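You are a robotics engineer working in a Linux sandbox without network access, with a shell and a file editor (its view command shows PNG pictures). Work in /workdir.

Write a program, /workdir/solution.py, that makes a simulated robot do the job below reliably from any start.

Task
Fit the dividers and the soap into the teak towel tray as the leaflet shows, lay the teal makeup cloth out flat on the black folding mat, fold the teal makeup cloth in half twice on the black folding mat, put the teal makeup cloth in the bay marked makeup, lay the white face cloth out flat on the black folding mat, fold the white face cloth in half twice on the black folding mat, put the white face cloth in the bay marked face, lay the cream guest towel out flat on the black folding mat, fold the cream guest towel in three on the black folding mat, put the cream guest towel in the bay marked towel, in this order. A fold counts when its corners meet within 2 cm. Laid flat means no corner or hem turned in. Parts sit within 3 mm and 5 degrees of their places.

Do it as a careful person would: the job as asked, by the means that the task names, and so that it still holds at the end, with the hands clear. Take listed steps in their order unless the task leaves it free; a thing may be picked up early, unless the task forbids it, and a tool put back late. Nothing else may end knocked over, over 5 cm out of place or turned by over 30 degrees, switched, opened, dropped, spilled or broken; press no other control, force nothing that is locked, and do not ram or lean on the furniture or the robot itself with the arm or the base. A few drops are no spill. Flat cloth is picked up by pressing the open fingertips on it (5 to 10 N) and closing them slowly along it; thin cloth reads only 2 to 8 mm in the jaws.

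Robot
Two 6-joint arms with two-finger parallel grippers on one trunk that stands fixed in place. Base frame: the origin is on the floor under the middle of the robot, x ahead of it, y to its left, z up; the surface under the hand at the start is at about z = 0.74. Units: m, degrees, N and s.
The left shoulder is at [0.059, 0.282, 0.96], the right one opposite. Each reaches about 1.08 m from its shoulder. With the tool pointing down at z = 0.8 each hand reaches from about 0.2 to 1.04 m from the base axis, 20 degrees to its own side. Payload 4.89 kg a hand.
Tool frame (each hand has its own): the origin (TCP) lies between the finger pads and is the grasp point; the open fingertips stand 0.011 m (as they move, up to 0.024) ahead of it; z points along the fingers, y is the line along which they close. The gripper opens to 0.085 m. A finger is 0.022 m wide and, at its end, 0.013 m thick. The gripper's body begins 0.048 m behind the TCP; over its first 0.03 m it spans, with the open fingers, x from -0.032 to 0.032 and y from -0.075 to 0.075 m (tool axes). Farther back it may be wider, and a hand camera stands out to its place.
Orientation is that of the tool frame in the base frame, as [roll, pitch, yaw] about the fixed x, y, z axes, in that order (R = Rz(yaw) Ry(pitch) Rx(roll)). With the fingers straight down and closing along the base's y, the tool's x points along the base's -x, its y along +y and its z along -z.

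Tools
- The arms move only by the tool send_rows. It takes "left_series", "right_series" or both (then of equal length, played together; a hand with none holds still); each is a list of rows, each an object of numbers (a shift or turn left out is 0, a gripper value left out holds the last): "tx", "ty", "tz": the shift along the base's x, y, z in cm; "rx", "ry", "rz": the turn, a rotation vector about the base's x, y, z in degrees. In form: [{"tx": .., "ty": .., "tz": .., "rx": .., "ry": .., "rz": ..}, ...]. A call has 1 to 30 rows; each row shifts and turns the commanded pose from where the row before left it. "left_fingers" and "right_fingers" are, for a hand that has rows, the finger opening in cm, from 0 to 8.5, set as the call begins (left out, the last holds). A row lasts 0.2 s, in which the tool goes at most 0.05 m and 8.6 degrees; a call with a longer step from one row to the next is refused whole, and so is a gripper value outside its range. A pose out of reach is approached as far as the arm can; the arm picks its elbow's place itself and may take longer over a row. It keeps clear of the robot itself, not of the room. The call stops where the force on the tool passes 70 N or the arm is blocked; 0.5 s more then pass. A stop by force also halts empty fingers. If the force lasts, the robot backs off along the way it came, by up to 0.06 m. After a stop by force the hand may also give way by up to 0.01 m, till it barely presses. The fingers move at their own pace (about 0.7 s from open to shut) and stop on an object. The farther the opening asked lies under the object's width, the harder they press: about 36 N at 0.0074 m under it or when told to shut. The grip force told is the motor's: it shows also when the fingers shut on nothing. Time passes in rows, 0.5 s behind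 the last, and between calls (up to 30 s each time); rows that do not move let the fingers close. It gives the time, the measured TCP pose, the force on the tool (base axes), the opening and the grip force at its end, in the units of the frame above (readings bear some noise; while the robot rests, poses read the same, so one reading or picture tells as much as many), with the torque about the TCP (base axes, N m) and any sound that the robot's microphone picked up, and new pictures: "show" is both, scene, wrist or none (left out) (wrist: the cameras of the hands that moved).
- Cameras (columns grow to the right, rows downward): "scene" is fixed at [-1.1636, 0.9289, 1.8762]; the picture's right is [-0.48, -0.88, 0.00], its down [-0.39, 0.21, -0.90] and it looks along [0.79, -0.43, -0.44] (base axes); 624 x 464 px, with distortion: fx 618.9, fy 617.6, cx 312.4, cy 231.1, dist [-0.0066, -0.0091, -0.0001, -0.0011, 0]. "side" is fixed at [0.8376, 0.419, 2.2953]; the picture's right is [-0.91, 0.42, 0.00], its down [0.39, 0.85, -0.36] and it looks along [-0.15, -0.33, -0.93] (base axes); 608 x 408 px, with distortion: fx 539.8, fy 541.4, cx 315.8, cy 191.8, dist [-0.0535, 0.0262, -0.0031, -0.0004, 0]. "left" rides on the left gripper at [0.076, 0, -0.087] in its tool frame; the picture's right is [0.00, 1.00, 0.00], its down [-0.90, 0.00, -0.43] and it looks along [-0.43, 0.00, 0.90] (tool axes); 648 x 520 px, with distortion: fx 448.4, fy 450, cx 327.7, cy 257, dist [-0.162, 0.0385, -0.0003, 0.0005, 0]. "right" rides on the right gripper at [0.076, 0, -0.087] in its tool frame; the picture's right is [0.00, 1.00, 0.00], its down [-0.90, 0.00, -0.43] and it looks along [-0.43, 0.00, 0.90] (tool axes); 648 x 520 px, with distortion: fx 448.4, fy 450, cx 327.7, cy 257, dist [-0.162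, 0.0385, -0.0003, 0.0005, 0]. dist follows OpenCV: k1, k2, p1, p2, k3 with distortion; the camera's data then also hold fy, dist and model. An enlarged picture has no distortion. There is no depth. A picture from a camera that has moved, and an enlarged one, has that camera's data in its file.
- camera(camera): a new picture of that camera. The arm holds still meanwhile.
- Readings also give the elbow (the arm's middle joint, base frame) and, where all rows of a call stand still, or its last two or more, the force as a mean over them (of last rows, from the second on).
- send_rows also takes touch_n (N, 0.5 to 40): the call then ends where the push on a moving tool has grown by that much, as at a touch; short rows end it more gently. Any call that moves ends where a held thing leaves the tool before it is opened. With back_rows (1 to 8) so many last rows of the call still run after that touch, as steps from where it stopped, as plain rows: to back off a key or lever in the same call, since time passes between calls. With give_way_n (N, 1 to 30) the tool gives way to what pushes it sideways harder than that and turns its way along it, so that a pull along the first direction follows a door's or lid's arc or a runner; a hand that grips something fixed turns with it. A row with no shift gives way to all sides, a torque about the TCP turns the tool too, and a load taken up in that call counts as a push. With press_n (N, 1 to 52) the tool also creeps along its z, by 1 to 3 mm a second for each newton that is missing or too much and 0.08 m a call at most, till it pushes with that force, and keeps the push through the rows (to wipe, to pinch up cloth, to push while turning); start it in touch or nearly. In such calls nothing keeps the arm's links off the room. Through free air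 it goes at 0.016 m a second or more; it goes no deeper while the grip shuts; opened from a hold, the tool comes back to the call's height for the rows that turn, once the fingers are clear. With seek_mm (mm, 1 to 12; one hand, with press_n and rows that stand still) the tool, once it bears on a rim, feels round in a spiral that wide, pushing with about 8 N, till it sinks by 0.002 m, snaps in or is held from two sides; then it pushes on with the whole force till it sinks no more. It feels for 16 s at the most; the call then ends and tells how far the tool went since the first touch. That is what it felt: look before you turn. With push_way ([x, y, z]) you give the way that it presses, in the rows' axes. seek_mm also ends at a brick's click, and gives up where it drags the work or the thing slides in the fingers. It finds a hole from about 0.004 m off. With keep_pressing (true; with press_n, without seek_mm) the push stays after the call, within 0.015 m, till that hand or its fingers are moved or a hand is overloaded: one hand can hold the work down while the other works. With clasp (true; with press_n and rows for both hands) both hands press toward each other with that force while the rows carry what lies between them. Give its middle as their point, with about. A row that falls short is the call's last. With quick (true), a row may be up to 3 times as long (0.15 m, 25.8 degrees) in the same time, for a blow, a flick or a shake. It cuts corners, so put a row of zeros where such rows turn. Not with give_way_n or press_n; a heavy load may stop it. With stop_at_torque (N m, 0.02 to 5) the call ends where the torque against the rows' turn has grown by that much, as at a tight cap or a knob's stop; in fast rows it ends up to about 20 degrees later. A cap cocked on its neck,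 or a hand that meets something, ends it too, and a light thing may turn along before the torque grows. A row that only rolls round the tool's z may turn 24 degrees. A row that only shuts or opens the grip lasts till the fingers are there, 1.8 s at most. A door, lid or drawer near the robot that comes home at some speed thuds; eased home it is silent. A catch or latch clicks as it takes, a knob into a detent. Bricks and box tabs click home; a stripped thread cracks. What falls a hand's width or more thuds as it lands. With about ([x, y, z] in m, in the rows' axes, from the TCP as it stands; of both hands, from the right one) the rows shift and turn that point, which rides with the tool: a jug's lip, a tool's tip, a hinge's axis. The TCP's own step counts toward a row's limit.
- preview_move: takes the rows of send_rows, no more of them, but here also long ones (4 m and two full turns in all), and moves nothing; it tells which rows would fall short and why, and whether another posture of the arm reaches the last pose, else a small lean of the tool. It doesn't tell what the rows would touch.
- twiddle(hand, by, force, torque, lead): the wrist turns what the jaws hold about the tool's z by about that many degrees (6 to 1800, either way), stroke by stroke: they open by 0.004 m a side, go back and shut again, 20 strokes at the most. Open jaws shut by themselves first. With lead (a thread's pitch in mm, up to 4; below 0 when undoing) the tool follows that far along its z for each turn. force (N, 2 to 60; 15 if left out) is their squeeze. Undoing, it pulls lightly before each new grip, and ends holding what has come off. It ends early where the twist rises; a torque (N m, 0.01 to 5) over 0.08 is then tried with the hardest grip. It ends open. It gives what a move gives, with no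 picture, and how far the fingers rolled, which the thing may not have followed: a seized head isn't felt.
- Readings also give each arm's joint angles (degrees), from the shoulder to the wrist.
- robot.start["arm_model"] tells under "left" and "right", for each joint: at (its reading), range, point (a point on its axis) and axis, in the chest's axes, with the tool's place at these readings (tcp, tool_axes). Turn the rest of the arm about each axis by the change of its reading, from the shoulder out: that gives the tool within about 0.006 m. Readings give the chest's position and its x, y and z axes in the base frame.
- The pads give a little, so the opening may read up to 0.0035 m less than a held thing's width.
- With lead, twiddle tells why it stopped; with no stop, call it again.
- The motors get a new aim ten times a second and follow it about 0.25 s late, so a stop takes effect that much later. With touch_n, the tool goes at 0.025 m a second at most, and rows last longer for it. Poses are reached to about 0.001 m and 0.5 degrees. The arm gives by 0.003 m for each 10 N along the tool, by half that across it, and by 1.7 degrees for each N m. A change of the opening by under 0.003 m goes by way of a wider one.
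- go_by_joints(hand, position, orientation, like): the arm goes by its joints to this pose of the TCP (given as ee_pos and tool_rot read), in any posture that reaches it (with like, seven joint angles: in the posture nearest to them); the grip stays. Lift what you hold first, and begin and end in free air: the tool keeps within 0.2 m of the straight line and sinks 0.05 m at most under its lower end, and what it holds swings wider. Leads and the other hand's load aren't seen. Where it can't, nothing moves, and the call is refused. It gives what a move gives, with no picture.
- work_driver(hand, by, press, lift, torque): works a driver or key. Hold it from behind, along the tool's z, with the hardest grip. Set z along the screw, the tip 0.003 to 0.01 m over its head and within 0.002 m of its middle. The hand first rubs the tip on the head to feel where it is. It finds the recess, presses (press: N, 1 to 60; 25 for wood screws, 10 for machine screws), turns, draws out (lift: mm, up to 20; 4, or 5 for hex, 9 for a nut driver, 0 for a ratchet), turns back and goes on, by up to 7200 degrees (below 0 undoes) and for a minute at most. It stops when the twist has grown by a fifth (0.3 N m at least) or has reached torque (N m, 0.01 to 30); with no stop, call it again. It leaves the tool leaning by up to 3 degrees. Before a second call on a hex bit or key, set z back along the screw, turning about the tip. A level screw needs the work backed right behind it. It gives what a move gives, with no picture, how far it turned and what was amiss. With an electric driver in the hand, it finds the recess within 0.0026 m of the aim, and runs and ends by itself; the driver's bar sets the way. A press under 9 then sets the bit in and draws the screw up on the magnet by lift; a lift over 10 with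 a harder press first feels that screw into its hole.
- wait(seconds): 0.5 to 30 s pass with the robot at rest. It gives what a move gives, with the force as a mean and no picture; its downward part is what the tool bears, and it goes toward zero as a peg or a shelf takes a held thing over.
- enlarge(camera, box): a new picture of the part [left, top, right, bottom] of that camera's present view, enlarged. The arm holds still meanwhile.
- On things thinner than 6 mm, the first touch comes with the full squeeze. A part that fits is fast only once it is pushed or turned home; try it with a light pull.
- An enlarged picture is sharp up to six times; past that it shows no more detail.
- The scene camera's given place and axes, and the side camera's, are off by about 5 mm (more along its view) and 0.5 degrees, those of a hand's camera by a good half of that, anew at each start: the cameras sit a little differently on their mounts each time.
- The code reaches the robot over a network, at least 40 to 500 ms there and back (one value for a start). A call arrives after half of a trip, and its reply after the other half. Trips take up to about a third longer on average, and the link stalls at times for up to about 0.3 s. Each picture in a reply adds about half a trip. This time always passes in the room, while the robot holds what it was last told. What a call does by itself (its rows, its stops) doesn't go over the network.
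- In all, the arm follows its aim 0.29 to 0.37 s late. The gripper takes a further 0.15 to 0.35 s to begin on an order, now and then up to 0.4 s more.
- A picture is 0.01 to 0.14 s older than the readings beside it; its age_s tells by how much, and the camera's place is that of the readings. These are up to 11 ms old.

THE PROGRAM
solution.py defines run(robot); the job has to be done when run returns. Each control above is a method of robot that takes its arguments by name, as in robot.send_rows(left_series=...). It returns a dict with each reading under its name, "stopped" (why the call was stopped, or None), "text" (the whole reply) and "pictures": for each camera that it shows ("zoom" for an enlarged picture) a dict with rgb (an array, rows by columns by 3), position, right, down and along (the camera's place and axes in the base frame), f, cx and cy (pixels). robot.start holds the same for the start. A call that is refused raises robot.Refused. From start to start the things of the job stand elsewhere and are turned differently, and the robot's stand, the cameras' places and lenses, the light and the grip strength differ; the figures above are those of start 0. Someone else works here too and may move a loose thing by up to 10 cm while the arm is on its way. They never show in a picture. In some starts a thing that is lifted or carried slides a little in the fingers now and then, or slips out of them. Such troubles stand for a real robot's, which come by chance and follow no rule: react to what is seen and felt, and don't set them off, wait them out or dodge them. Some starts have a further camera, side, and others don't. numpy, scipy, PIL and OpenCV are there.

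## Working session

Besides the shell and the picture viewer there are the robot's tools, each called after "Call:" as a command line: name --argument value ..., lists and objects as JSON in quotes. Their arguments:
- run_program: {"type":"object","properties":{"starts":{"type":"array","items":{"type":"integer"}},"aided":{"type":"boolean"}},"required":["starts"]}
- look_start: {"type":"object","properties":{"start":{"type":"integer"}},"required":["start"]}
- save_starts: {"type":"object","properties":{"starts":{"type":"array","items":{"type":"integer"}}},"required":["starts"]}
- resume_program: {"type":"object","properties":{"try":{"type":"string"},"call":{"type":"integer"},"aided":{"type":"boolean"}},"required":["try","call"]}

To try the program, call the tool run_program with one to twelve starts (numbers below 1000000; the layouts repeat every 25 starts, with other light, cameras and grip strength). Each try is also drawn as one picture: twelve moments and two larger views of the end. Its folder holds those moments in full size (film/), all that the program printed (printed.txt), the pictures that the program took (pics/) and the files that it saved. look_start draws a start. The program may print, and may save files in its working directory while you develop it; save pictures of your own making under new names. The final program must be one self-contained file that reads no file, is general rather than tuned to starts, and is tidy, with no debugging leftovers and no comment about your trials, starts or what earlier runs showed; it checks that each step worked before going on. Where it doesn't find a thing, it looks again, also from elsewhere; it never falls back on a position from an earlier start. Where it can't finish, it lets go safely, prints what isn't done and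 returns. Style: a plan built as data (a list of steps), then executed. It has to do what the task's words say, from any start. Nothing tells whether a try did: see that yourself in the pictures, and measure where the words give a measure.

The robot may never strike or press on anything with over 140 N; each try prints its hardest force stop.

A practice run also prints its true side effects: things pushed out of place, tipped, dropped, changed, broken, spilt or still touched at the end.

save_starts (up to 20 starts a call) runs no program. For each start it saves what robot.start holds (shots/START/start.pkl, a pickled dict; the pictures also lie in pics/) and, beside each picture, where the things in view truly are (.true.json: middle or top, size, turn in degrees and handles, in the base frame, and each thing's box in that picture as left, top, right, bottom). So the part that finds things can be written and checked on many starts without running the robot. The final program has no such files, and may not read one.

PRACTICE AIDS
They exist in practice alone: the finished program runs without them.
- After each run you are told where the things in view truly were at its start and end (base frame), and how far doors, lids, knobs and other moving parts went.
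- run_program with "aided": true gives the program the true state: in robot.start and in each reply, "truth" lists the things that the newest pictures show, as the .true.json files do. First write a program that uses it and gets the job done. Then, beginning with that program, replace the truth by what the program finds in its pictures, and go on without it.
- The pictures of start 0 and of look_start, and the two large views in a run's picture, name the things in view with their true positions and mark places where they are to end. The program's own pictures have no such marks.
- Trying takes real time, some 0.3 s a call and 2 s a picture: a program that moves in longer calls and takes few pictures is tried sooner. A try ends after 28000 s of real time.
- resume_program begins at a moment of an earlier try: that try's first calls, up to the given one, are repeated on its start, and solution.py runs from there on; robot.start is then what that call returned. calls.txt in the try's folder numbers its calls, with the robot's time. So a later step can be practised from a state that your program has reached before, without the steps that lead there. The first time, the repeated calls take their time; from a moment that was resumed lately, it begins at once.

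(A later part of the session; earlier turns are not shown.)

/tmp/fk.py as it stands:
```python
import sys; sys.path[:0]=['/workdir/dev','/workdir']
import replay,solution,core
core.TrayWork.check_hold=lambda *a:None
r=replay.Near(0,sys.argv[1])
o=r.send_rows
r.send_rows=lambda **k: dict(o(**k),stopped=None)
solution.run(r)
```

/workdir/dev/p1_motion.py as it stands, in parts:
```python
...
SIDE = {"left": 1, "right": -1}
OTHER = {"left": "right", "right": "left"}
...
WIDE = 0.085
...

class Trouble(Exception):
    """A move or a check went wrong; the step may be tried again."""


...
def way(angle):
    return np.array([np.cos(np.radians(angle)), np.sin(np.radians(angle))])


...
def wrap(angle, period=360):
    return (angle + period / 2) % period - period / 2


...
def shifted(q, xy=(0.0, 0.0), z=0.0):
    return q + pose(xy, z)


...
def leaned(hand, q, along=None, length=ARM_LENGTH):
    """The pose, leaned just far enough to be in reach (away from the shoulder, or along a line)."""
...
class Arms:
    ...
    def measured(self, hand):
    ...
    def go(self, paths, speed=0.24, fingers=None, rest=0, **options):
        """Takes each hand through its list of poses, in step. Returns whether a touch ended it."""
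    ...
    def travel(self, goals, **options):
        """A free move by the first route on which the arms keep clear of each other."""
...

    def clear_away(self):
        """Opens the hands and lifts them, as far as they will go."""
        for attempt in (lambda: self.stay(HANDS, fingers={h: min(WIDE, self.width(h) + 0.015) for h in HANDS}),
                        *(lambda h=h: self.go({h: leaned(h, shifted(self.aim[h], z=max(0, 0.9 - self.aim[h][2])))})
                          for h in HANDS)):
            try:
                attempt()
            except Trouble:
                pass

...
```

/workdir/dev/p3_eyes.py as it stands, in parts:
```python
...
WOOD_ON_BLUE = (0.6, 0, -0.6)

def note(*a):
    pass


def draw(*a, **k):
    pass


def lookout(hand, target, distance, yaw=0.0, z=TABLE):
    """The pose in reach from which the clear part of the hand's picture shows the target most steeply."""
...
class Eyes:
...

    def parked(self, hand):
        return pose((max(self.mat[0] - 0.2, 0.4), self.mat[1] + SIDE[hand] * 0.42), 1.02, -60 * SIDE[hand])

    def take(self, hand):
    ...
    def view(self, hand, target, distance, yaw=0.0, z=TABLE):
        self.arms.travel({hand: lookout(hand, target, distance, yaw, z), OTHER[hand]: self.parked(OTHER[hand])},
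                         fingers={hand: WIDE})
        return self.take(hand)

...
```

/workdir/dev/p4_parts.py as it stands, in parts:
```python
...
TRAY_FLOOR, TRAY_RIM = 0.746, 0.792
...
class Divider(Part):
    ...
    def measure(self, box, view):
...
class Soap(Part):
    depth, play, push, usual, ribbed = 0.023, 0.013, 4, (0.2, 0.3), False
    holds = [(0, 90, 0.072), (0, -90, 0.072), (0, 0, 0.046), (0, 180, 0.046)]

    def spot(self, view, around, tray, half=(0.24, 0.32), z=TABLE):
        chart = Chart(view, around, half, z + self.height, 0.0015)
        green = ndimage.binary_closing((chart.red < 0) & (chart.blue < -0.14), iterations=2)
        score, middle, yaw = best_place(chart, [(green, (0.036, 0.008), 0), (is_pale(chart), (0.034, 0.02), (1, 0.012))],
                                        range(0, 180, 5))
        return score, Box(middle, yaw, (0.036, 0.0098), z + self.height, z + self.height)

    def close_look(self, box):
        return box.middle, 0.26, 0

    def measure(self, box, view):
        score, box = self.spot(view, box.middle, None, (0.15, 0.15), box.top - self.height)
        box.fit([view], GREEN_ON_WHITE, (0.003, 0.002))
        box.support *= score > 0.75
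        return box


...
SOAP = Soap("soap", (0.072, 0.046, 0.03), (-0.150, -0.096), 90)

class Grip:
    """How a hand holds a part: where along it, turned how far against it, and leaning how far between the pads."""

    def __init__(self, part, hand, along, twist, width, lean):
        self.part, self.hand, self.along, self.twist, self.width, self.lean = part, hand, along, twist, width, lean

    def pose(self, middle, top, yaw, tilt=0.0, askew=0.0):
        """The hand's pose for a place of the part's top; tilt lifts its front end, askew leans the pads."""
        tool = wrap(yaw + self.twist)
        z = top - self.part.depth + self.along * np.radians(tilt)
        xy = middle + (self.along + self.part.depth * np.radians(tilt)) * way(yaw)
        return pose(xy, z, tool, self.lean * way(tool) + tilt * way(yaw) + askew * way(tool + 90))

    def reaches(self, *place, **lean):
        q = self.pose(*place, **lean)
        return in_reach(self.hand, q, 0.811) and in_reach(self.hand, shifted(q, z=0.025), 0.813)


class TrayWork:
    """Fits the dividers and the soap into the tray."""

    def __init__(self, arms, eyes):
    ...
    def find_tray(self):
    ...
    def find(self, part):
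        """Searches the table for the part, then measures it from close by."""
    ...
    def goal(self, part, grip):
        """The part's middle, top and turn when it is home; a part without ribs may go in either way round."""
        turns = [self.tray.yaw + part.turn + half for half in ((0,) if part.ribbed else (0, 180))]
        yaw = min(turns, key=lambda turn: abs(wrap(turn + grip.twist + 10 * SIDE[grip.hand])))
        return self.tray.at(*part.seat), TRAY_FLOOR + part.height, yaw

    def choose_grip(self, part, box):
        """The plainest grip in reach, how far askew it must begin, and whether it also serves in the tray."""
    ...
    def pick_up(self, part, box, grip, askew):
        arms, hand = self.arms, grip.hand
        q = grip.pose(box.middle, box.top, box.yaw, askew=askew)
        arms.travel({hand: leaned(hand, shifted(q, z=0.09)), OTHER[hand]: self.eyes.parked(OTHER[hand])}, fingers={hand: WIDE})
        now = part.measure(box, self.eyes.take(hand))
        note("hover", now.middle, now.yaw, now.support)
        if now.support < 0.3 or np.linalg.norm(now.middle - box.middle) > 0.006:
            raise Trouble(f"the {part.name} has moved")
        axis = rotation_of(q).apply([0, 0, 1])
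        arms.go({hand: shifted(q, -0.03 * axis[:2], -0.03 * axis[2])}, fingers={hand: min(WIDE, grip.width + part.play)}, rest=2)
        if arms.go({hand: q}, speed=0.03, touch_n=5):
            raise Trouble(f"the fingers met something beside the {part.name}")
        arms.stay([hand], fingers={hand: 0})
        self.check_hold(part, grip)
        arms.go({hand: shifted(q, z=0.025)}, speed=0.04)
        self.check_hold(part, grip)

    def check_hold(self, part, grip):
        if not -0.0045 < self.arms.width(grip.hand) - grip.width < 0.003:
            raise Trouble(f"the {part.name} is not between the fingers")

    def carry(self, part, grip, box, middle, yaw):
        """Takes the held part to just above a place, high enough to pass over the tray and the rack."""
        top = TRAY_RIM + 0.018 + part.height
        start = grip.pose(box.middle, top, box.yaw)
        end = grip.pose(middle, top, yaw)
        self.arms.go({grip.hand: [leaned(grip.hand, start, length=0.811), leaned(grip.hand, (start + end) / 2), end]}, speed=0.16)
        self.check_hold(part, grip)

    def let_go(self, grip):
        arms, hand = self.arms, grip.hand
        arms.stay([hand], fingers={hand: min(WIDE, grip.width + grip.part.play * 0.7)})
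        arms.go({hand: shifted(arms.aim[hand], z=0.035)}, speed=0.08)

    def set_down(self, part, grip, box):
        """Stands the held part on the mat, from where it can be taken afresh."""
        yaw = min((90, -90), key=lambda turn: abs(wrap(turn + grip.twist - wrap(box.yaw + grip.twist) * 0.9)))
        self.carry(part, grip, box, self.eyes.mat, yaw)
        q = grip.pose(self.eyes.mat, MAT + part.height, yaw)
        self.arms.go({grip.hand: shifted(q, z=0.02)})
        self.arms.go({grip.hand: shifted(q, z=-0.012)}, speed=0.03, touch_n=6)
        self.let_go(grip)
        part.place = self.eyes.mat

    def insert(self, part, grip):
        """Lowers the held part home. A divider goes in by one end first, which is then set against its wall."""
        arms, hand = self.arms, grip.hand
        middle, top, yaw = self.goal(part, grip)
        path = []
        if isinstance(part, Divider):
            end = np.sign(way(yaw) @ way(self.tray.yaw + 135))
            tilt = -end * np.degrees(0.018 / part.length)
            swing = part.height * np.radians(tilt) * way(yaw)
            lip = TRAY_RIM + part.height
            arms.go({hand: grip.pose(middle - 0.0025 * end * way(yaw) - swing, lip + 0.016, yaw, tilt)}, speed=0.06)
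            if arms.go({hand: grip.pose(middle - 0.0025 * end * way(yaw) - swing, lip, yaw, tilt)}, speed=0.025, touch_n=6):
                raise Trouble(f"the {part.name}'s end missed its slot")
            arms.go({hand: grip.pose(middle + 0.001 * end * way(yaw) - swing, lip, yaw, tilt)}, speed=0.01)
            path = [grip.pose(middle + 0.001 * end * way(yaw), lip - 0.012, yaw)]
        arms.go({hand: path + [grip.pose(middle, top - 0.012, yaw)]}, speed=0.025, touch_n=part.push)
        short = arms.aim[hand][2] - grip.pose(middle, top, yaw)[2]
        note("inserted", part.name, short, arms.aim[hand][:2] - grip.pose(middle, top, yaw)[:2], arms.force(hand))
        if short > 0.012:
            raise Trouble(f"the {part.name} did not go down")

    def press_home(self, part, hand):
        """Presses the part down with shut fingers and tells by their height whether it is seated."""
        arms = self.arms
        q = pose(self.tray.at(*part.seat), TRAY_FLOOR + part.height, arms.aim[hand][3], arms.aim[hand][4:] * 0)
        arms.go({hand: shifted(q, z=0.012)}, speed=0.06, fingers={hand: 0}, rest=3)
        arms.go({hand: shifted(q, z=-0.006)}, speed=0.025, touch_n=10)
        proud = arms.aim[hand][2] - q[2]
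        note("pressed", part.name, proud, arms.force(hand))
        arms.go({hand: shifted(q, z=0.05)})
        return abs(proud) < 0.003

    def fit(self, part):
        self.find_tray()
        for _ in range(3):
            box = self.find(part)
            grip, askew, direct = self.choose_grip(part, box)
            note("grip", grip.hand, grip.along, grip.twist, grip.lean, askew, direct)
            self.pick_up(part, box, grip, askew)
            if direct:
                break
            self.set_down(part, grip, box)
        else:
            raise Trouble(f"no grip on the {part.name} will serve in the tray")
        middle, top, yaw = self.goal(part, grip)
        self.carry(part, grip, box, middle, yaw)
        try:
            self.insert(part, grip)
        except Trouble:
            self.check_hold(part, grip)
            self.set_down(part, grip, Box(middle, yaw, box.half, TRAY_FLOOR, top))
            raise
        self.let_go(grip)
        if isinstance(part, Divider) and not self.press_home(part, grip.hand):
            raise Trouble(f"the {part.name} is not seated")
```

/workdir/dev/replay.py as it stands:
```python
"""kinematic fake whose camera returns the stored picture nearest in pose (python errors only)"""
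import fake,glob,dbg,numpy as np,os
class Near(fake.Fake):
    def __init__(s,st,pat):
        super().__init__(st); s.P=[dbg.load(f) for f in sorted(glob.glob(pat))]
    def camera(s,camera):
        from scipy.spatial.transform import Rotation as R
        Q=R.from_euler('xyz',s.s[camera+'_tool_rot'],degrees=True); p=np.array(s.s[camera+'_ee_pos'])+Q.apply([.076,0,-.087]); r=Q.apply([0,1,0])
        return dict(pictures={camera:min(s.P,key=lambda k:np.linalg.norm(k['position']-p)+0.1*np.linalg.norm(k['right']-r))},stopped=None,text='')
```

Call:
run_program --starts '[0,1,2,9,11,12,14,15]' --aided true

```text
start 0: the program ran to its end; ended at 138 s after 78 calls; force stops 0; side effects: none; picture: runs/011_start0/film.png
truly, at the start (base frame, m): long divider middle [0.901, -0.446, 0.767], turned -89.0 degrees; short divider middle [0.868, -0.424, 0.767], turned -89.0 degrees; green bath soap middle [0.828, -0.15, 0.755], turned 159.0 degrees; teal makeup cloth middle [0.508, 0.282, 0.755]; black folding mat top [0.595, -0.07, 0.743], turned -90.0 degrees; bay marked makeup top [0.729, -0.374, 0.746], turned -90.0 degrees; white face cloth middle [0.751, 0.317, 0.758]; bay marked face top [0.547, -0.374, 0.746], turned -90.0 degrees; cream guest towel middle [0.825, 0.059, 0.76]; bay marked towel top [0.669, -0.532, 0.746], turned -90.0 degrees; teak towel tray middle [0.638, -0.45, 0.766], turned -90.0 degrees; slotted beech block middle [0.885, -0.367, 0.75], turned -89.0 degrees; slotted beech block middle [0.887, -0.482, 0.75], turned -89.0 degrees
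truly, at the end (base frame, m): long divider middle [0.637, -0.45, 0.769], turned 180.0 degrees; short divider middle [0.638, -0.372, 0.769], turned -90.0 degrees; green bath soap middle [0.486, -0.543, 0.761], turned 90.0 degrees; teal makeup cloth middle [0.508, 0.282, 0.755]; black folding mat top [0.595, -0.07, 0.743], turned -90.0 degrees; bay marked makeup top [0.728, -0.372, 0.746], turned -90.0 degrees; white face cloth middle [0.751, 0.317, 0.758]; bay marked face top [0.546, -0.372, 0.746], turned -90.0 degrees; cream guest towel middle [0.825, 0.059, 0.76]; bay marked towel top [0.668, -0.53, 0.746], turned -90.0 degrees; teak towel tray middle [0.637, -0.448, 0.766], turned -90.0 degrees; slotted beech block middle [0.889, -0.482, 0.75], turned -89.0 degrees; slotted beech block middle [0.887, -0.367, 0.75], turned -89.0 degrees

start 1: the program ran to its end; ended at 181 s after 106 calls; force stops 0; side effects: none; picture: runs/011_start1/film.png
truly, at the start (base frame, m): long divider middle [0.947, -0.036, 0.767], turned -84.0 degrees; short divider middle [0.912, -0.017, 0.767], turned -84.0 degrees; green bath soap middle [0.877, 0.241, 0.755], turned 9.0 degrees; teal makeup cloth middle [0.594, 0.628, 0.759]; black folding mat top [0.645, 0.28, 0.743], turned -90.0 degrees; white face cloth middle [0.841, 0.695, 0.757]; cream guest towel middle [0.88, 0.415, 0.762]; bay marked towel top [0.719, -0.182, 0.746], turned -90.0 degrees
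truly, at the end (base frame, m): long divider middle [0.688, -0.105, 0.769], turned -180.0 degrees; short divider middle [0.687, -0.025, 0.769], turned -90.0 degrees; green bath soap middle [0.62, -0.164, 0.782], turned -35.0 degrees; teal makeup cloth middle [0.594, 0.628, 0.759]; black folding mat top [0.645, 0.28, 0.743], turned -90.0 degrees; bay marked makeup top [0.778, -0.025, 0.746], turned -90.0 degrees; white face cloth middle [0.841, 0.695, 0.757]; bay marked face top [0.596, -0.025, 0.746], turned -90.0 degrees; cream guest towel middle [0.88, 0.415, 0.762]; bay marked towel top [0.719, -0.183, 0.746], turned -90.0 degrees; teak towel tray middle [0.688, -0.101, 0.766], turned -90.0 degrees
soap an arm fell short of its aim
soap the soap is not in sight
soap the soap is not in sight

start 2: the program ran to its end; ended at 230 s after 128 calls; force stops 0; side effects: none; picture: runs/011_start2/film.png
truly, at the start (base frame, m): long divider middle [0.968, -0.569, 0.767], turned -79.0 degrees; short divider middle [0.932, -0.554, 0.767], turned -79.0 degrees; green bath soap middle [0.867, -0.261, 0.755], turned -63.0 degrees; teal makeup cloth middle [0.553, 0.125, 0.761]; black folding mat top [0.645, -0.22, 0.743], turned -90.0 degrees; bay marked makeup top [0.779, -0.524, 0.746], turned -90.0 degrees; white face cloth middle [0.806, 0.23, 0.758]; bay marked face top [0.597, -0.524, 0.746], turned -90.0 degrees; cream guest towel middle [0.932, -0.119, 0.759]; bay marked towel top [0.719, -0.682, 0.746], turned -90.0 degrees; teak towel tray middle [0.688, -0.6, 0.766], turned -90.0 degrees; slotted beech block middle [0.938, -0.494, 0.75], turned -79.0 degrees
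truly, at the end (base frame, m): long divider middle [0.687, -0.603, 0.769], turned -180.0 degrees; short divider middle [0.687, -0.525, 0.769], turned -90.0 degrees; green bath soap middle [0.535, -0.697, 0.761], turned -89.0 degrees; teal makeup cloth middle [0.553, 0.125, 0.761]; black folding mat top [0.645, -0.22, 0.743], turned -90.0 degrees; bay marked makeup top [0.778, -0.524, 0.746], turned -90.0 degrees; white face cloth middle [0.806, 0.23, 0.758]; bay marked face top [0.596, -0.524, 0.746], turned -90.0 degrees; cream guest towel middle [0.932, -0.119, 0.759]; bay marked towel top [0.718, -0.682, 0.746], turned -90.0 degrees; teak towel tray middle [0.687, -0.6, 0.766], turned -90.0 degrees; slotted beech block middle [0.963, -0.606, 0.75], turned -79.0 degrees
long divider the long divider did not go down
long divider the long divider did not go down

start 9: the program ran to its end; ended at 136 s after 80 calls; force stops 0; side effects: none; picture: runs/011_start9/film.png
truly, at the start (base frame, m): long divider middle [0.945, -0.203, 0.767], turned -88.0 degrees; short divider middle [0.911, -0.181, 0.767], turned -88.0 degrees; green bath soap middle [0.923, 0.038, 0.755], turned 105.0 degrees; teal makeup cloth middle [0.593, 0.381, 0.763]; black folding mat top [0.645, 0.08, 0.743], turned -90.0 degrees; bay marked makeup top [0.779, -0.224, 0.746], turned -90.0 degrees; white face cloth middle [0.789, 0.493, 0.757]; bay marked face top [0.597, -0.224, 0.746], turned -90.0 degrees; cream guest towel middle [0.902, 0.222, 0.757]; bay marked towel top [0.719, -0.382, 0.746], turned -90.0 degrees; teak towel tray middle [0.688, -0.3, 0.766], turned -90.0 degrees; slotted beech block middle [0.931, -0.238, 0.75], turned -88.0 degrees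; slotted beech block middle [0.927, -0.123, 0.75], turned -88.0 degrees
truly, at the end (base frame, m): long divider middle [0.685, -0.301, 0.769], turned -180.0 degrees; short divider middle [0.685, -0.222, 0.769], turned -90.0 degrees; green bath soap middle [0.537, -0.394, 0.761], turned 90.0 degrees; teal makeup cloth middle [0.593, 0.381, 0.763]; black folding mat top [0.645, 0.08, 0.743], turned -90.0 degrees; bay marked makeup top [0.776, -0.222, 0.746], turned -90.0 degrees; white face cloth middle [0.789, 0.493, 0.757]; bay marked face top [0.594, -0.223, 0.746], turned -90.0 degrees; cream guest towel middle [0.902, 0.222, 0.757]; bay marked towel top [0.716, -0.381, 0.746], turned -90.0 degrees; teak towel tray middle [0.685, -0.299, 0.766], turned -90.0 degrees; slotted beech block middle [0.935, -0.238, 0.75], turned -88.0 degrees

start 11: the program ran to its end; ended at 144 s after 76 calls; force stops 0; side effects: none; picture: runs/011_start11/film.png
truly, at the start (base frame, m): long divider middle [0.793, -0.446, 0.767], turned -96.0 degrees; short divider middle [0.762, -0.42, 0.767], turned -96.0 degrees; green bath soap middle [0.728, -0.086, 0.755], turned 26.0 degrees; teal makeup cloth middle [0.46, 0.265, 0.76]; black folding mat top [0.495, -0.07, 0.743], turned -90.0 degrees; bay marked makeup top [0.629, -0.374, 0.746], turned -90.0 degrees; white face cloth middle [0.692, 0.322, 0.757]; bay marked face top [0.447, -0.374, 0.746], turned -90.0 degrees; cream guest towel middle [0.764, 0.028, 0.759]; bay marked towel top [0.569, -0.532, 0.746], turned -90.0 degrees; teak towel tray middle [0.538, -0.45, 0.766], turned -90.0 degrees; slotted beech block middle [0.786, -0.365, 0.75], turned -96.0 degrees; slotted beech block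 middle [0.774, -0.479, 0.75], turned -96.0 degrees; leaflet middle [0.959, -0.536, 0.873], turned -87.0 degrees
truly, at the end (base frame, m): long divider middle [0.535, -0.451, 0.769], turned 180.0 degrees; short divider middle [0.535, -0.372, 0.769], turned -90.0 degrees; green bath soap middle [0.385, -0.545, 0.761], turned 90.0 degrees; teal makeup cloth middle [0.46, 0.265, 0.76]; black folding mat top [0.495, -0.07, 0.743], turned -90.0 degrees; bay marked makeup top [0.626, -0.372, 0.746], turned -90.0 degrees; white face cloth middle [0.692, 0.322, 0.757]; bay marked face top [0.444, -0.372, 0.746], turned -90.0 degrees; cream guest towel middle [0.764, 0.027, 0.759]; bay marked towel top [0.566, -0.53, 0.746], turned -90.0 degrees; teak towel tray middle [0.535, -0.448, 0.766], turned -90.0 degrees; slotted beech block middle [0.775, -0.479, 0.75], turned -96.0 degrees; slotted beech block middle [0.786, -0.365, 0.75], turned -96.0 degrees

start 12: the program ran to its end; ended at 141 s after 80 calls; force stops 0; side effects: none; picture: runs/011_start12/film.png
truly, at the start (base frame, m): long divider middle [1.001, -0.313, 0.763], turned -91.0 degrees; short divider middle [0.921, -0.339, 0.767], turned -95.0 degrees; green bath soap middle [0.882, -0.078, 0.755], turned 15.0 degrees; teal makeup cloth middle [0.625, 0.329, 0.757]; black folding mat top [0.645, -0.02, 0.743], turned -90.0 degrees; bay marked makeup top [0.779, -0.324, 0.746], turned -90.0 degrees; white face cloth middle [0.837, 0.393, 0.758]; bay marked face top [0.597, -0.324, 0.746], turned -90.0 degrees; cream guest towel middle [0.925, 0.11, 0.758]; bay marked towel top [0.719, -0.482, 0.746], turned -90.0 degrees; teak towel tray middle [0.688, -0.4, 0.766],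 turned -90.0 degrees; slotted beech block middle [0.934, -0.398, 0.75], turned -95.0 degrees; slotted beech block middle [0.944, -0.283, 0.75], turned -95.0 degrees
truly, at the end (base frame, m): long divider middle [0.688, -0.404, 0.769], turned -180.0 degrees; short divider middle [0.687, -0.325, 0.769], turned -90.0 degrees; green bath soap middle [0.538, -0.498, 0.761], turned -90.0 degrees; teal makeup cloth middle [0.625, 0.329, 0.757]; black folding mat top [0.645, -0.02, 0.743], turned -90.0 degrees; bay marked makeup top [0.779, -0.324, 0.746], turned -90.0 degrees; white face cloth middle [0.837, 0.393, 0.758]; bay marked face top [0.597, -0.325, 0.746], turned -90.0 degrees; cream guest towel middle [0.925, 0.11, 0.758]; bay marked towel top [0.719, -0.482, 0.746], turned -90.0 degrees; teak towel tray middle [0.688, -0.4, 0.766], turned -90.0 degrees; slotted beech block middle [0.934, -0.398, 0.75], turned -95.0 degrees

start 14: the program ran to its end; ended at 197 s after 103 calls; force stops 0; side effects: none; picture: runs/011_start14/film.png
truly, at the start (base frame, m): long divider middle [0.989, -0.509, 0.767], turned -89.0 degrees; short divider middle [0.955, -0.488, 0.767], turned -89.0 degrees; green bath soap middle [0.936, -0.248, 0.755], turned -87.0 degrees; teal makeup cloth middle [0.655, 0.215, 0.758]; black folding mat top [0.695, -0.17, 0.743], turned -90.0 degrees; bay marked makeup top [0.829, -0.474, 0.746], turned -90.0 degrees; white face cloth middle [0.864, 0.162, 0.758]; bay marked face top [0.647, -0.474, 0.746], turned -90.0 degrees; cream guest towel middle [0.955, -0.108, 0.759]; bay marked towel top [0.769, -0.632, 0.746], turned -90.0 degrees
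truly, at the end (base frame, m): long divider middle [0.731, -0.551, 0.769], turned -180.0 degrees; short divider middle [0.73, -0.472, 0.769], turned -90.0 degrees; green bath soap middle [0.58, -0.644, 0.761], turned -90.0 degrees; teal makeup cloth middle [0.655, 0.215, 0.758]; black folding mat top [0.695, -0.17, 0.743], turned -90.0 degrees; bay marked makeup top [0.822, -0.472, 0.746], turned -90.0 degrees; white face cloth middle [0.864, 0.162, 0.758]; bay marked face top [0.64, -0.473, 0.746], turned -90.0 degrees; cream guest towel middle [0.955, -0.108, 0.759]; bay marked towel top [0.763, -0.63, 0.746], turned -90.0 degrees; teak towel tray middle [0.731, -0.548, 0.766], turned -90.0 degrees; slotted beech block middle [0.98, -0.545, 0.75], turned -89.0 degrees
long divider the long divider did not go down

start 15: the program ran to its end; ended at 144 s after 80 calls; force stops 0; side effects: none; picture: runs/011_start15/film.png
truly, at the start (base frame, m): long divider middle [0.993, -0.556, 0.763], turned -91.0 degrees; short divider middle [0.912, -0.418, 0.767], turned -91.0 degrees; green bath soap middle [0.903, -0.241, 0.755], turned 96.0 degrees; teal makeup cloth middle [0.599, 0.184, 0.765]; black folding mat top [0.645, -0.12, 0.743], turned -90.0 degrees; bay marked makeup top [0.779, -0.424, 0.746], turned -90.0 degrees; white face cloth middle [0.795, 0.26, 0.76]; bay marked face top [0.597, -0.424, 0.746], turned -90.0 degrees; cream guest towel middle [0.924, -0.009, 0.758]; bay marked towel top [0.719, -0.582, 0.746], turned -90.0 degrees; teak towel tray middle [0.688, -0.5, 0.766], turned -90.0 degrees
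truly, at the end (base frame, m): long divider middle [0.684, -0.502, 0.769], turned 180.0 degrees; short divider middle [0.684, -0.423, 0.769], turned -90.0 degrees; green bath soap middle [0.533, -0.595, 0.761], turned 90.0 degrees; teal makeup cloth middle [0.599, 0.184, 0.765]; black folding mat top [0.645, -0.12, 0.743], turned -90.0 degrees; bay marked makeup top [0.776, -0.424, 0.746], turned -90.0 degrees; white face cloth middle [0.795, 0.26, 0.76]; bay marked face top [0.594, -0.423, 0.746], turned -90.0 degrees; cream guest towel middle [0.924, -0.009, 0.758]; bay marked towel top [0.716, -0.581, 0.746], turned -90.0 degrees; teak towel tray middle [0.685, -0.499, 0.766], turned -90.0 degrees; slotted beech block middle [0.932, -0.476, 0.75], turned -91.0 degrees
```

```bash
cd /workdir; for s in 0 1 2 9 11 12 14 15; do echo "s$s" $(grep -h "^# inserted\|^# pressed\|^# TROU" runs/011_start$s/log.txt | sed -E 's/(\.[0-9]{4})[0-9]+/\1/g; s/divider //; s/# //; s/inserted/I/; s/pressed/P/' | tr '\n' ';'); done; grep -n -B14 -m1 TROUBLE runs/011_start2/log.txt | cut -c1-200; grep -B8 -m1 TROUBLE runs/011_start1/log.txt | cut -c1-260
```

```text
s0 I long -0.0046 [-0.001 -0. ] [ 0.1 -0.9 -1. ];P long -0.0001 [0.7 0.1 1.4];I short -0.0047 [0.001 0.001] [-0.3 -0.9 1.2];P short -0.0001 [-0.2 -0.2 1.6];I soap 0.0059 [ 0. -0.] [0.5 0.4 1.3];
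s1 I long -0.0044 [-0. -0.] [0. 0.6 0.4];P long -9.9926e-05 [-0.5 -0.6 1.4];I short -0.0031 [0. 0.001] [ 0.1 -0.6 1.7];P short -0.0002 [ 0.3 -0.2 0.8];TROUBLE an arm fell short of its aim;TROUBLE the soap is not in sight;TROUBLE the soap is not in sight;
s2 I long 0.0280 [-0. -0.001] [-0.7 -0.4 1. ];TROUBLE the long did not go down;I long 0.0236 [-0.002 0. ] [ 0.2 0.2 -0.7];TROUBLE the long did not go down;I long 0.0001 [ 0. -0.] [0.2 0.3 0.9];P long -0.0001 [0. 0.6 1. ];I short -0.0009 [-0. 0.] [0.8 0.3 1.6];P short -0.0003 [0.7 0.1 1.1];I soap -9.9634e-05 [-0.001 0. ] [0.2 0.3 0.8];
s9 I long -0.0020 [-0.001 0. ] [1.5 0.8 0. ];P long -0.0002 [0.1 0. 1.5];I short 0.0019 [-0. 0.001] [0.8 0.5 0.8];P short -0.0003 [0.3 0.5 1.1];I soap 0.0011 [0.001 0.001] [ 0.8 0.1 -0.1];
s11 I long -0.0038 [-0.002 0. ] [-0.3 0.3 0.8];P long -0.0001 [0.3 0.1 1.3];I short 0.0010 [-0. 0.001] [-0.6 -1. 0.3];P short -0.0002 [0.2 0.2 1.5];I soap 0.0010 [-0.001 -0.002] [ 0.9 -0.2 1.1];
s12 I long -0.0020 [-0. -0.] [0.8 0.9 0.6];P long -0.0002 [0.4 0.2 1.5];I short 0.0017 [0. 0.] [-0.2 -0.5 1.5];P short -0.0002 [-0.7 -0.6 1.8];I soap -0.0006 [-0. -0.001] [ 0. -0.5 0. ];
s14 I long 0.0173 [-0.001 0. ] [-0.3 -0.3 1.2];TROUBLE the long did not go down;I long 0.0024 [-0.001 -0. ] [ 0.2 -0.6 0.6];P long -9.9926e-05 [ 0.3 -0.4 1. ];I short 0.0011 [-0. 0.002] [1.7 1.9 1.5];P short -0.0002 [ 0.1 -0.7 1.6];I soap -0.0004 [-0.001 0.001] [ 0. -0.2 -0.1];
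s15 I long -0.0003 [-0.001 0. ] [-0.6 -0.4 1.6];P long -0.0001 [ 1.1 -0.4 1.2];I short -0.0031 [0.001 0.001] [ 0.5 -0.1 0.8];P short -0.0001 [0.3 0.3 2. ];I soap -9.9853e-05 [-0.001 -0.001] [-0.1 0.4 0.6];
36-26 t=46.3 (3) 5 {'touch_n': 5} R [0.9682,-0.5457,0.7914] [-180,-4,-79] F[0.2,-1.0,-0.1] w0.0184 g0.1 
37-27 t=47.8 (2) 1 {'right_fingers': 0} R [0.9685,-0.5456,0.7914] [-180,-4,-79] F[0.2,0.1,-0.2] w0.0061 g33.9 
38-28 t=49.2 (2) 3  R [0.9683,-0.543,0.8128] [180,-4,-78] F[-0.1,-0.3,-0.4] w0.0061 g34.0 
39-29 t=53.1 (5) 16  R [0.7131,-0.6072,0.8584] [180,-4,-180] F[-0.4,0.7,-0.9] w0.0061 g33.6 
40-30 t=54.1 (2) 1  R [0.7128,-0.6066,0.8583] [-180,-1,-180] F[-0.2,-0.1,-0.1] w0.0061 g33.9 
41-31 t=55.7 (2) 4 {'touch_n': 6} R [0.7133,-0.6054,0.8431] [180,-1,180] F[4.1,-0.1,1.2] w0.0061 g33.3 
42-32 t=56.8 (2) 2  R [0.7091,-0.6059,0.8412] [-180,-1,-180] F[0.1,0.5,-0.4] w0.0061 g33.3 
43-33 t=59.0 (4) 13 {'touch_n': 12} R [0.7123,-0.6068,0.823] [180,-3,-180] F[-0.7,-0.4,1.0] w0.0061 g34.0 TOUCH
44-# inserted long divider 0.028042390088676927 [-0.    -0.001] [-0.7 -0.4  1. ]
45-34 t=63.0 (7) 16  R [0.6443,-0.1947,0.8575] [-180,-4,-90] F[0.0,-0.6,-0.2] w0.0061 g33.6 
46-35 t=63.9 (2) 1  R [0.6449,-0.195,0.8106] [-180,-4,-90] F[0.3,0.7,-0.2] w0.0061 g33.4 
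47-36 t=65.7 (3) 6 {'touch_n': 6} R [0.6472,-0.1951,0.7938] [180,-4,-90] F[0.2,0.9,1.5] w0.0061 g34.1 TOUCH
48-37 t=67.1 (2) 1 {'right_fingers': 1.44} R [0.6471,-0.1952,0.7938] [180,-4,-90] F[0.3,0.0,0.5] w0.0141 g0.1 
49-38 t=68.5 (1) 3  R [0.6463,-0.1951,0.8294] [180,-4,-90] F[-0.9,0.0,0.0] w0.0141 g0.1 
50:# TROUBLE the long divider did not go down
69 t=114.5 (3) 13 {'left_fingers': 8.5} L [0.8817,0.2382,0.8611] [-180,0,-81] F[-0.5,-0.1,-0.7] w0.0852 g0.1 R [0.4481,-0.1416,1.043] [-180,0,-120] F[-0.1,0.0,0.0] w0.0854 g0.1 
70 camera {'camera': 'left'}
# hover [0.878 0.243] 9.672454560936231 0.7105263157894737
71 t=116.7 (2) 4 {'left_fingers': 8.5} L [0.88,0.2394,0.8007] [180,0,-81] F[-0.2,-0.3,-0.5] w0.0852 g0.0 
72 t=118.5 (1) 5 {'touch_n': 5} L [0.8808,0.2381,0.7715] [180,0,-82] F[0.4,0.1,-0.7] w0.0852 g0.2 
73 t=120.7 (2) 1 {'left_fingers': 0} L [0.8808,0.238,0.771] [180,0,-82] F[-0.3,0.3,0.2] w0.072 g34.8 
74 t=122.1 (3) 4  L [0.88,0.2388,0.7957] [180,0,-81] F[0.0,0.3,-0.8] w0.072 g35.6 
75 t=126.4 (6) 20  L [0.5856,-0.1354,0.8414] [-180,0,-166] F[0.3,-0.9,-1.4] w0.072 g34.4 
# TROUBLE an arm fell short of its aim
```

```bash
cd /workdir; python - <<'E'
s=open('dev/p1_motion.py').read()
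s=s.replace('''    def clear_away(self):''','''    def settle(self, hand, q):
        """Repeats a short move until the hand reads as standing just there."""
        for _ in range(4):
            self.go({hand: q + 1e-9 * (self.aim[hand] == q)}, speed=0.08, rest=1)
            miss = self.measured(hand) - q
            note("settle", 1000 * miss[:3], miss[3:])
            if np.abs(miss[:3]).max() < 0.0005 and np.abs(miss[3:]).max() < 0.2:
                break

    def clear_away(self):''')
s=s.replace('''class Trouble(Exception):''','''def note(*a):
    pass


def draw(*a, **k):
    pass


class Trouble(Exception):''')
open('dev/p1_motion.py','w').write(s)
s=open('dev/p3_eyes.py').read()
s=s.replace('''def note(*a):
    pass


def draw(*a, **k):
    pass


''','')
s=s.replace('''    def parked(self, hand):
        return pose((max(self.mat[0] - 0.2, 0.4), self.mat[1] + SIDE[hand] * 0.42), 1.02, -60 * SIDE[hand])
''','''    def parked(self, hand, *busy):
        """A pose beside the mat and beside the places where the other hand will be busy."""
        aside = max(SIDE[hand] * xy[1] for xy in (self.mat, *busy)) + 0.42
        return pose((max(self.mat[0] - 0.2, 0.4), SIDE[hand] * min(aside, 0.75)), 1.02, -60 * SIDE[hand])
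''').replace("self.parked(OTHER[hand])}","self.parked(OTHER[hand], target)}")
open('dev/p3_eyes.py','w').write(s)

s=open('dev/p4_parts.py').read()
a=s.index('class Grip:'); b=s.index('    def reaches(')
s=s[:a]+'''class Grip:
    """How a hand holds a part: turned how far against it, how far off its middle and leaning how far along the pads."""

    def __init__(self, part, hand, along, twist, width, lean):
        self.part, self.hand, self.along, self.twist, self.width, self.lean = part, hand, along, twist, width, lean
        self.depth = part.depth

    def pose(self, middle, top, yaw, tilt=0.0, askew=0.0):
        """The hand's pose for a place of the part's top; tilt lifts its front end, askew leans across the pads."""
        tool = wrap(yaw + self.twist)
        z = top - self.depth + self.along * np.radians(tilt)
        xy = middle + (self.along + self.depth * np.radians(tilt)) * way(tool)
        return pose(xy, z, tool, (self.lean + tilt) * way(tool) + askew * way(tool + 90))

    def correct(self, meant, reached):
        miss = reached - meant
        self.along += miss[:2] @ way(meant[3])
        self.lean += miss[4:] @ way(meant[3])
        self.depth -= miss[2]

'''+s[b:]
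s=s.replace('''        arms.travel({hand: leaned(hand, shifted(q, z=0.09)), OTHER[hand]: self.eyes.parked(OTHER[hand])}, fingers={hand: WIDE})''','''        parked = self.eyes.parked(OTHER[hand], box.middle, self.tray.at(*part.seat))
        arms.travel({hand: leaned(hand, shifted(q, z=0.09)), OTHER[hand]: parked}, fingers={hand: WIDE})''')
s=s.replace('''        self.check_hold(part, grip)
        arms.go({hand: shifted(q, z=0.025)}, speed=0.04)
        self.check_hold(part, grip)
''','''        self.check_hold(part, grip)
        note("grasped", 1000 * (arms.measured(hand) - q)[:3], (arms.measured(hand) - q)[3:])
        grip.correct(q, arms.measured(hand))
        arms.go({hand: shifted(arms.measured(hand), z=0.025)}, speed=0.04)
''')
a=s.index('    def insert('); b=s.index('    def press_home(')
s=s[:a]+'''    def insert(self, part, grip):
        """Lowers the held part home. A divider goes in by one end first, which is then set against its wall."""
        arms, hand = self.arms, grip.hand
        middle, top, yaw = self.goal(part, grip)
        home = grip.pose(middle, top, yaw)
        if isinstance(part, Divider):
            end = np.sign(way(home[3]) @ way(self.tray.yaw + 135))
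            tilt = -end * np.degrees(0.018 / part.length)
            nudge = 0.0025 * end * way(home[3])
            entered = grip.pose(middle - part.height * np.radians(tilt) * way(home[3]), TRAY_RIM + part.height, yaw, tilt)
            arms.settle(hand, shifted(entered, -nudge, 0.014))
            if arms.go({hand: shifted(entered, -nudge)}, speed=0.025, touch_n=6):
                raise Trouble(f"the {part.name}'s end missed its slot")
            note("entered", 1000 * (arms.measured(hand) - arms.aim[hand])[:3], (arms.measured(hand) - arms.aim[hand])[3:])
            path = [shifted(entered, nudge), shifted(entered, nudge * 1.01), shifted(home, nudge, 0.032),
                    shifted(home, 0.7 * nudge, -0.01)]
        else:
            arms.go({hand: shifted(home, z=0.028)}, speed=0.1)
            arms.settle(hand, shifted(home, z=0.026))
            path = shifted(home, z=-0.008)
        arms.go({hand: path}, speed=0.025, touch_n=part.push)
        short = arms.aim[hand][2] - home[2]
        note("inserted", part.name, 1000 * (arms.aim[hand] - home)[:3], (arms.aim[hand] - home)[3:])
        if short > 0.01:
            raise Trouble(f"the {part.name} did not go down")

'''+s[b:]
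a=s.index('    def fit(self, part):')
s=s[:a]+'''    def soap_in_pocket(self):
        """The soap as it lies in its pocket, seen in one picture with the tray's corner, and its miss."""
        view = self.eyes.view("right", self.tray.at(*SOAP.seat) + (0.01, 0), 0.27, 0, TRAY_RIM)
        self.tray.fit([view], WOOD_ON_BLUE)
        seat, top = self.tray.at(*SOAP.seat), TRAY_FLOOR + SOAP.height
        box = SOAP.measure(Box(seat, 0, (0, 0), top, top), view)
        note("pocket", 1000 * (box.middle - seat), wrap(box.yaw - self.tray.yaw - SOAP.turn, 180), box.support, self.tray.support)
        return box

    def fit(self, part):
        self.find_tray()
        for _ in range(3):
            box = self.find(part)
            grip, askew, direct = self.choose_grip(part, box)
            note("grip", grip.hand, grip.along, grip.twist, grip.lean, askew, direct)
            self.pick_up(part, box, grip, askew)
            if direct:
                break
            self.set_down(part, grip)
        else:
            raise Trouble(f"no grip on the {part.name} will serve in the tray")
        try:
            middle, _, yaw = self.goal(part, grip)
            self.carry(part, grip, middle, yaw)
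            self.insert(part, grip)
        except Trouble:
            self.check_hold(part, grip)
            self.set_down(part, grip)
            raise
        self.let_go(grip)
        if isinstance(part, Divider) and not self.press_home(part, grip.hand):
            raise Trouble(f"the {part.name} is not seated")
        if part is SOAP:
            self.soap_in_pocket()
'''
a=s.index('    def carry('); b=s.index('    def let_go(')
s=s[:a]+'''    def carry(self, part, grip, middle, yaw):
        """Takes the held part to just above a place, high enough to pass over the tray and the rack."""
        hand = grip.hand
        end = grip.pose(middle, TRAY_RIM + 0.018 + part.height, yaw)
        start = self.arms.aim[hand].copy()
        start[2] = end[2]
        self.arms.go({hand: [leaned(hand, start, length=0.811), leaned(hand, (start + end) / 2, length=0.811), end]}, speed=0.16)
        self.check_hold(part, grip)

'''+s[b:]
s=s.replace('''    def set_down(self, part, grip, box):''','''    def set_down(self, part, grip):''').replace('''abs(wrap(turn + grip.twist - wrap(box.yaw + grip.twist) * 0.9)))
        self.carry(part, grip, box, self.eyes.mat, yaw)''','''abs(wrap(turn + grip.twist + 10 * SIDE[grip.hand])))
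        self.carry(part, grip, self.eyes.mat, yaw)''')
s=s.replace("0.023, 0.013, 4,","0.023, 0.013, 6,")
open('dev/p4_parts.py','w').write(s)
E
cd /tmp/x_start0; python /tmp/fk.py '/workdir/runs/011_start0/pics/*_[lr]*.png' | sort | uniq -c; tail -3 log.txt
```

```text
      1 long divider the long divider is not in sight
      2 long divider the long divider is not seated
      3 short divider the short divider is not in sight
# pocket [-0.797 -0.013] -1.0381176195332102 0.7368421052631579 0.9808917197452229
143 t=185.0 (0) 6 {'right_fingers': 8.5} L [0.4,0.3501,1.044] [180,0,120] F[1.2,0.6,-0.3] w0.085 g0.1 R [0.6889,-0.4467,1.1366] [-180,-14,-180] F[0.5,-0.7,0.4] w0.085 g0.1 
144 camera {'camera': 'right'}
```

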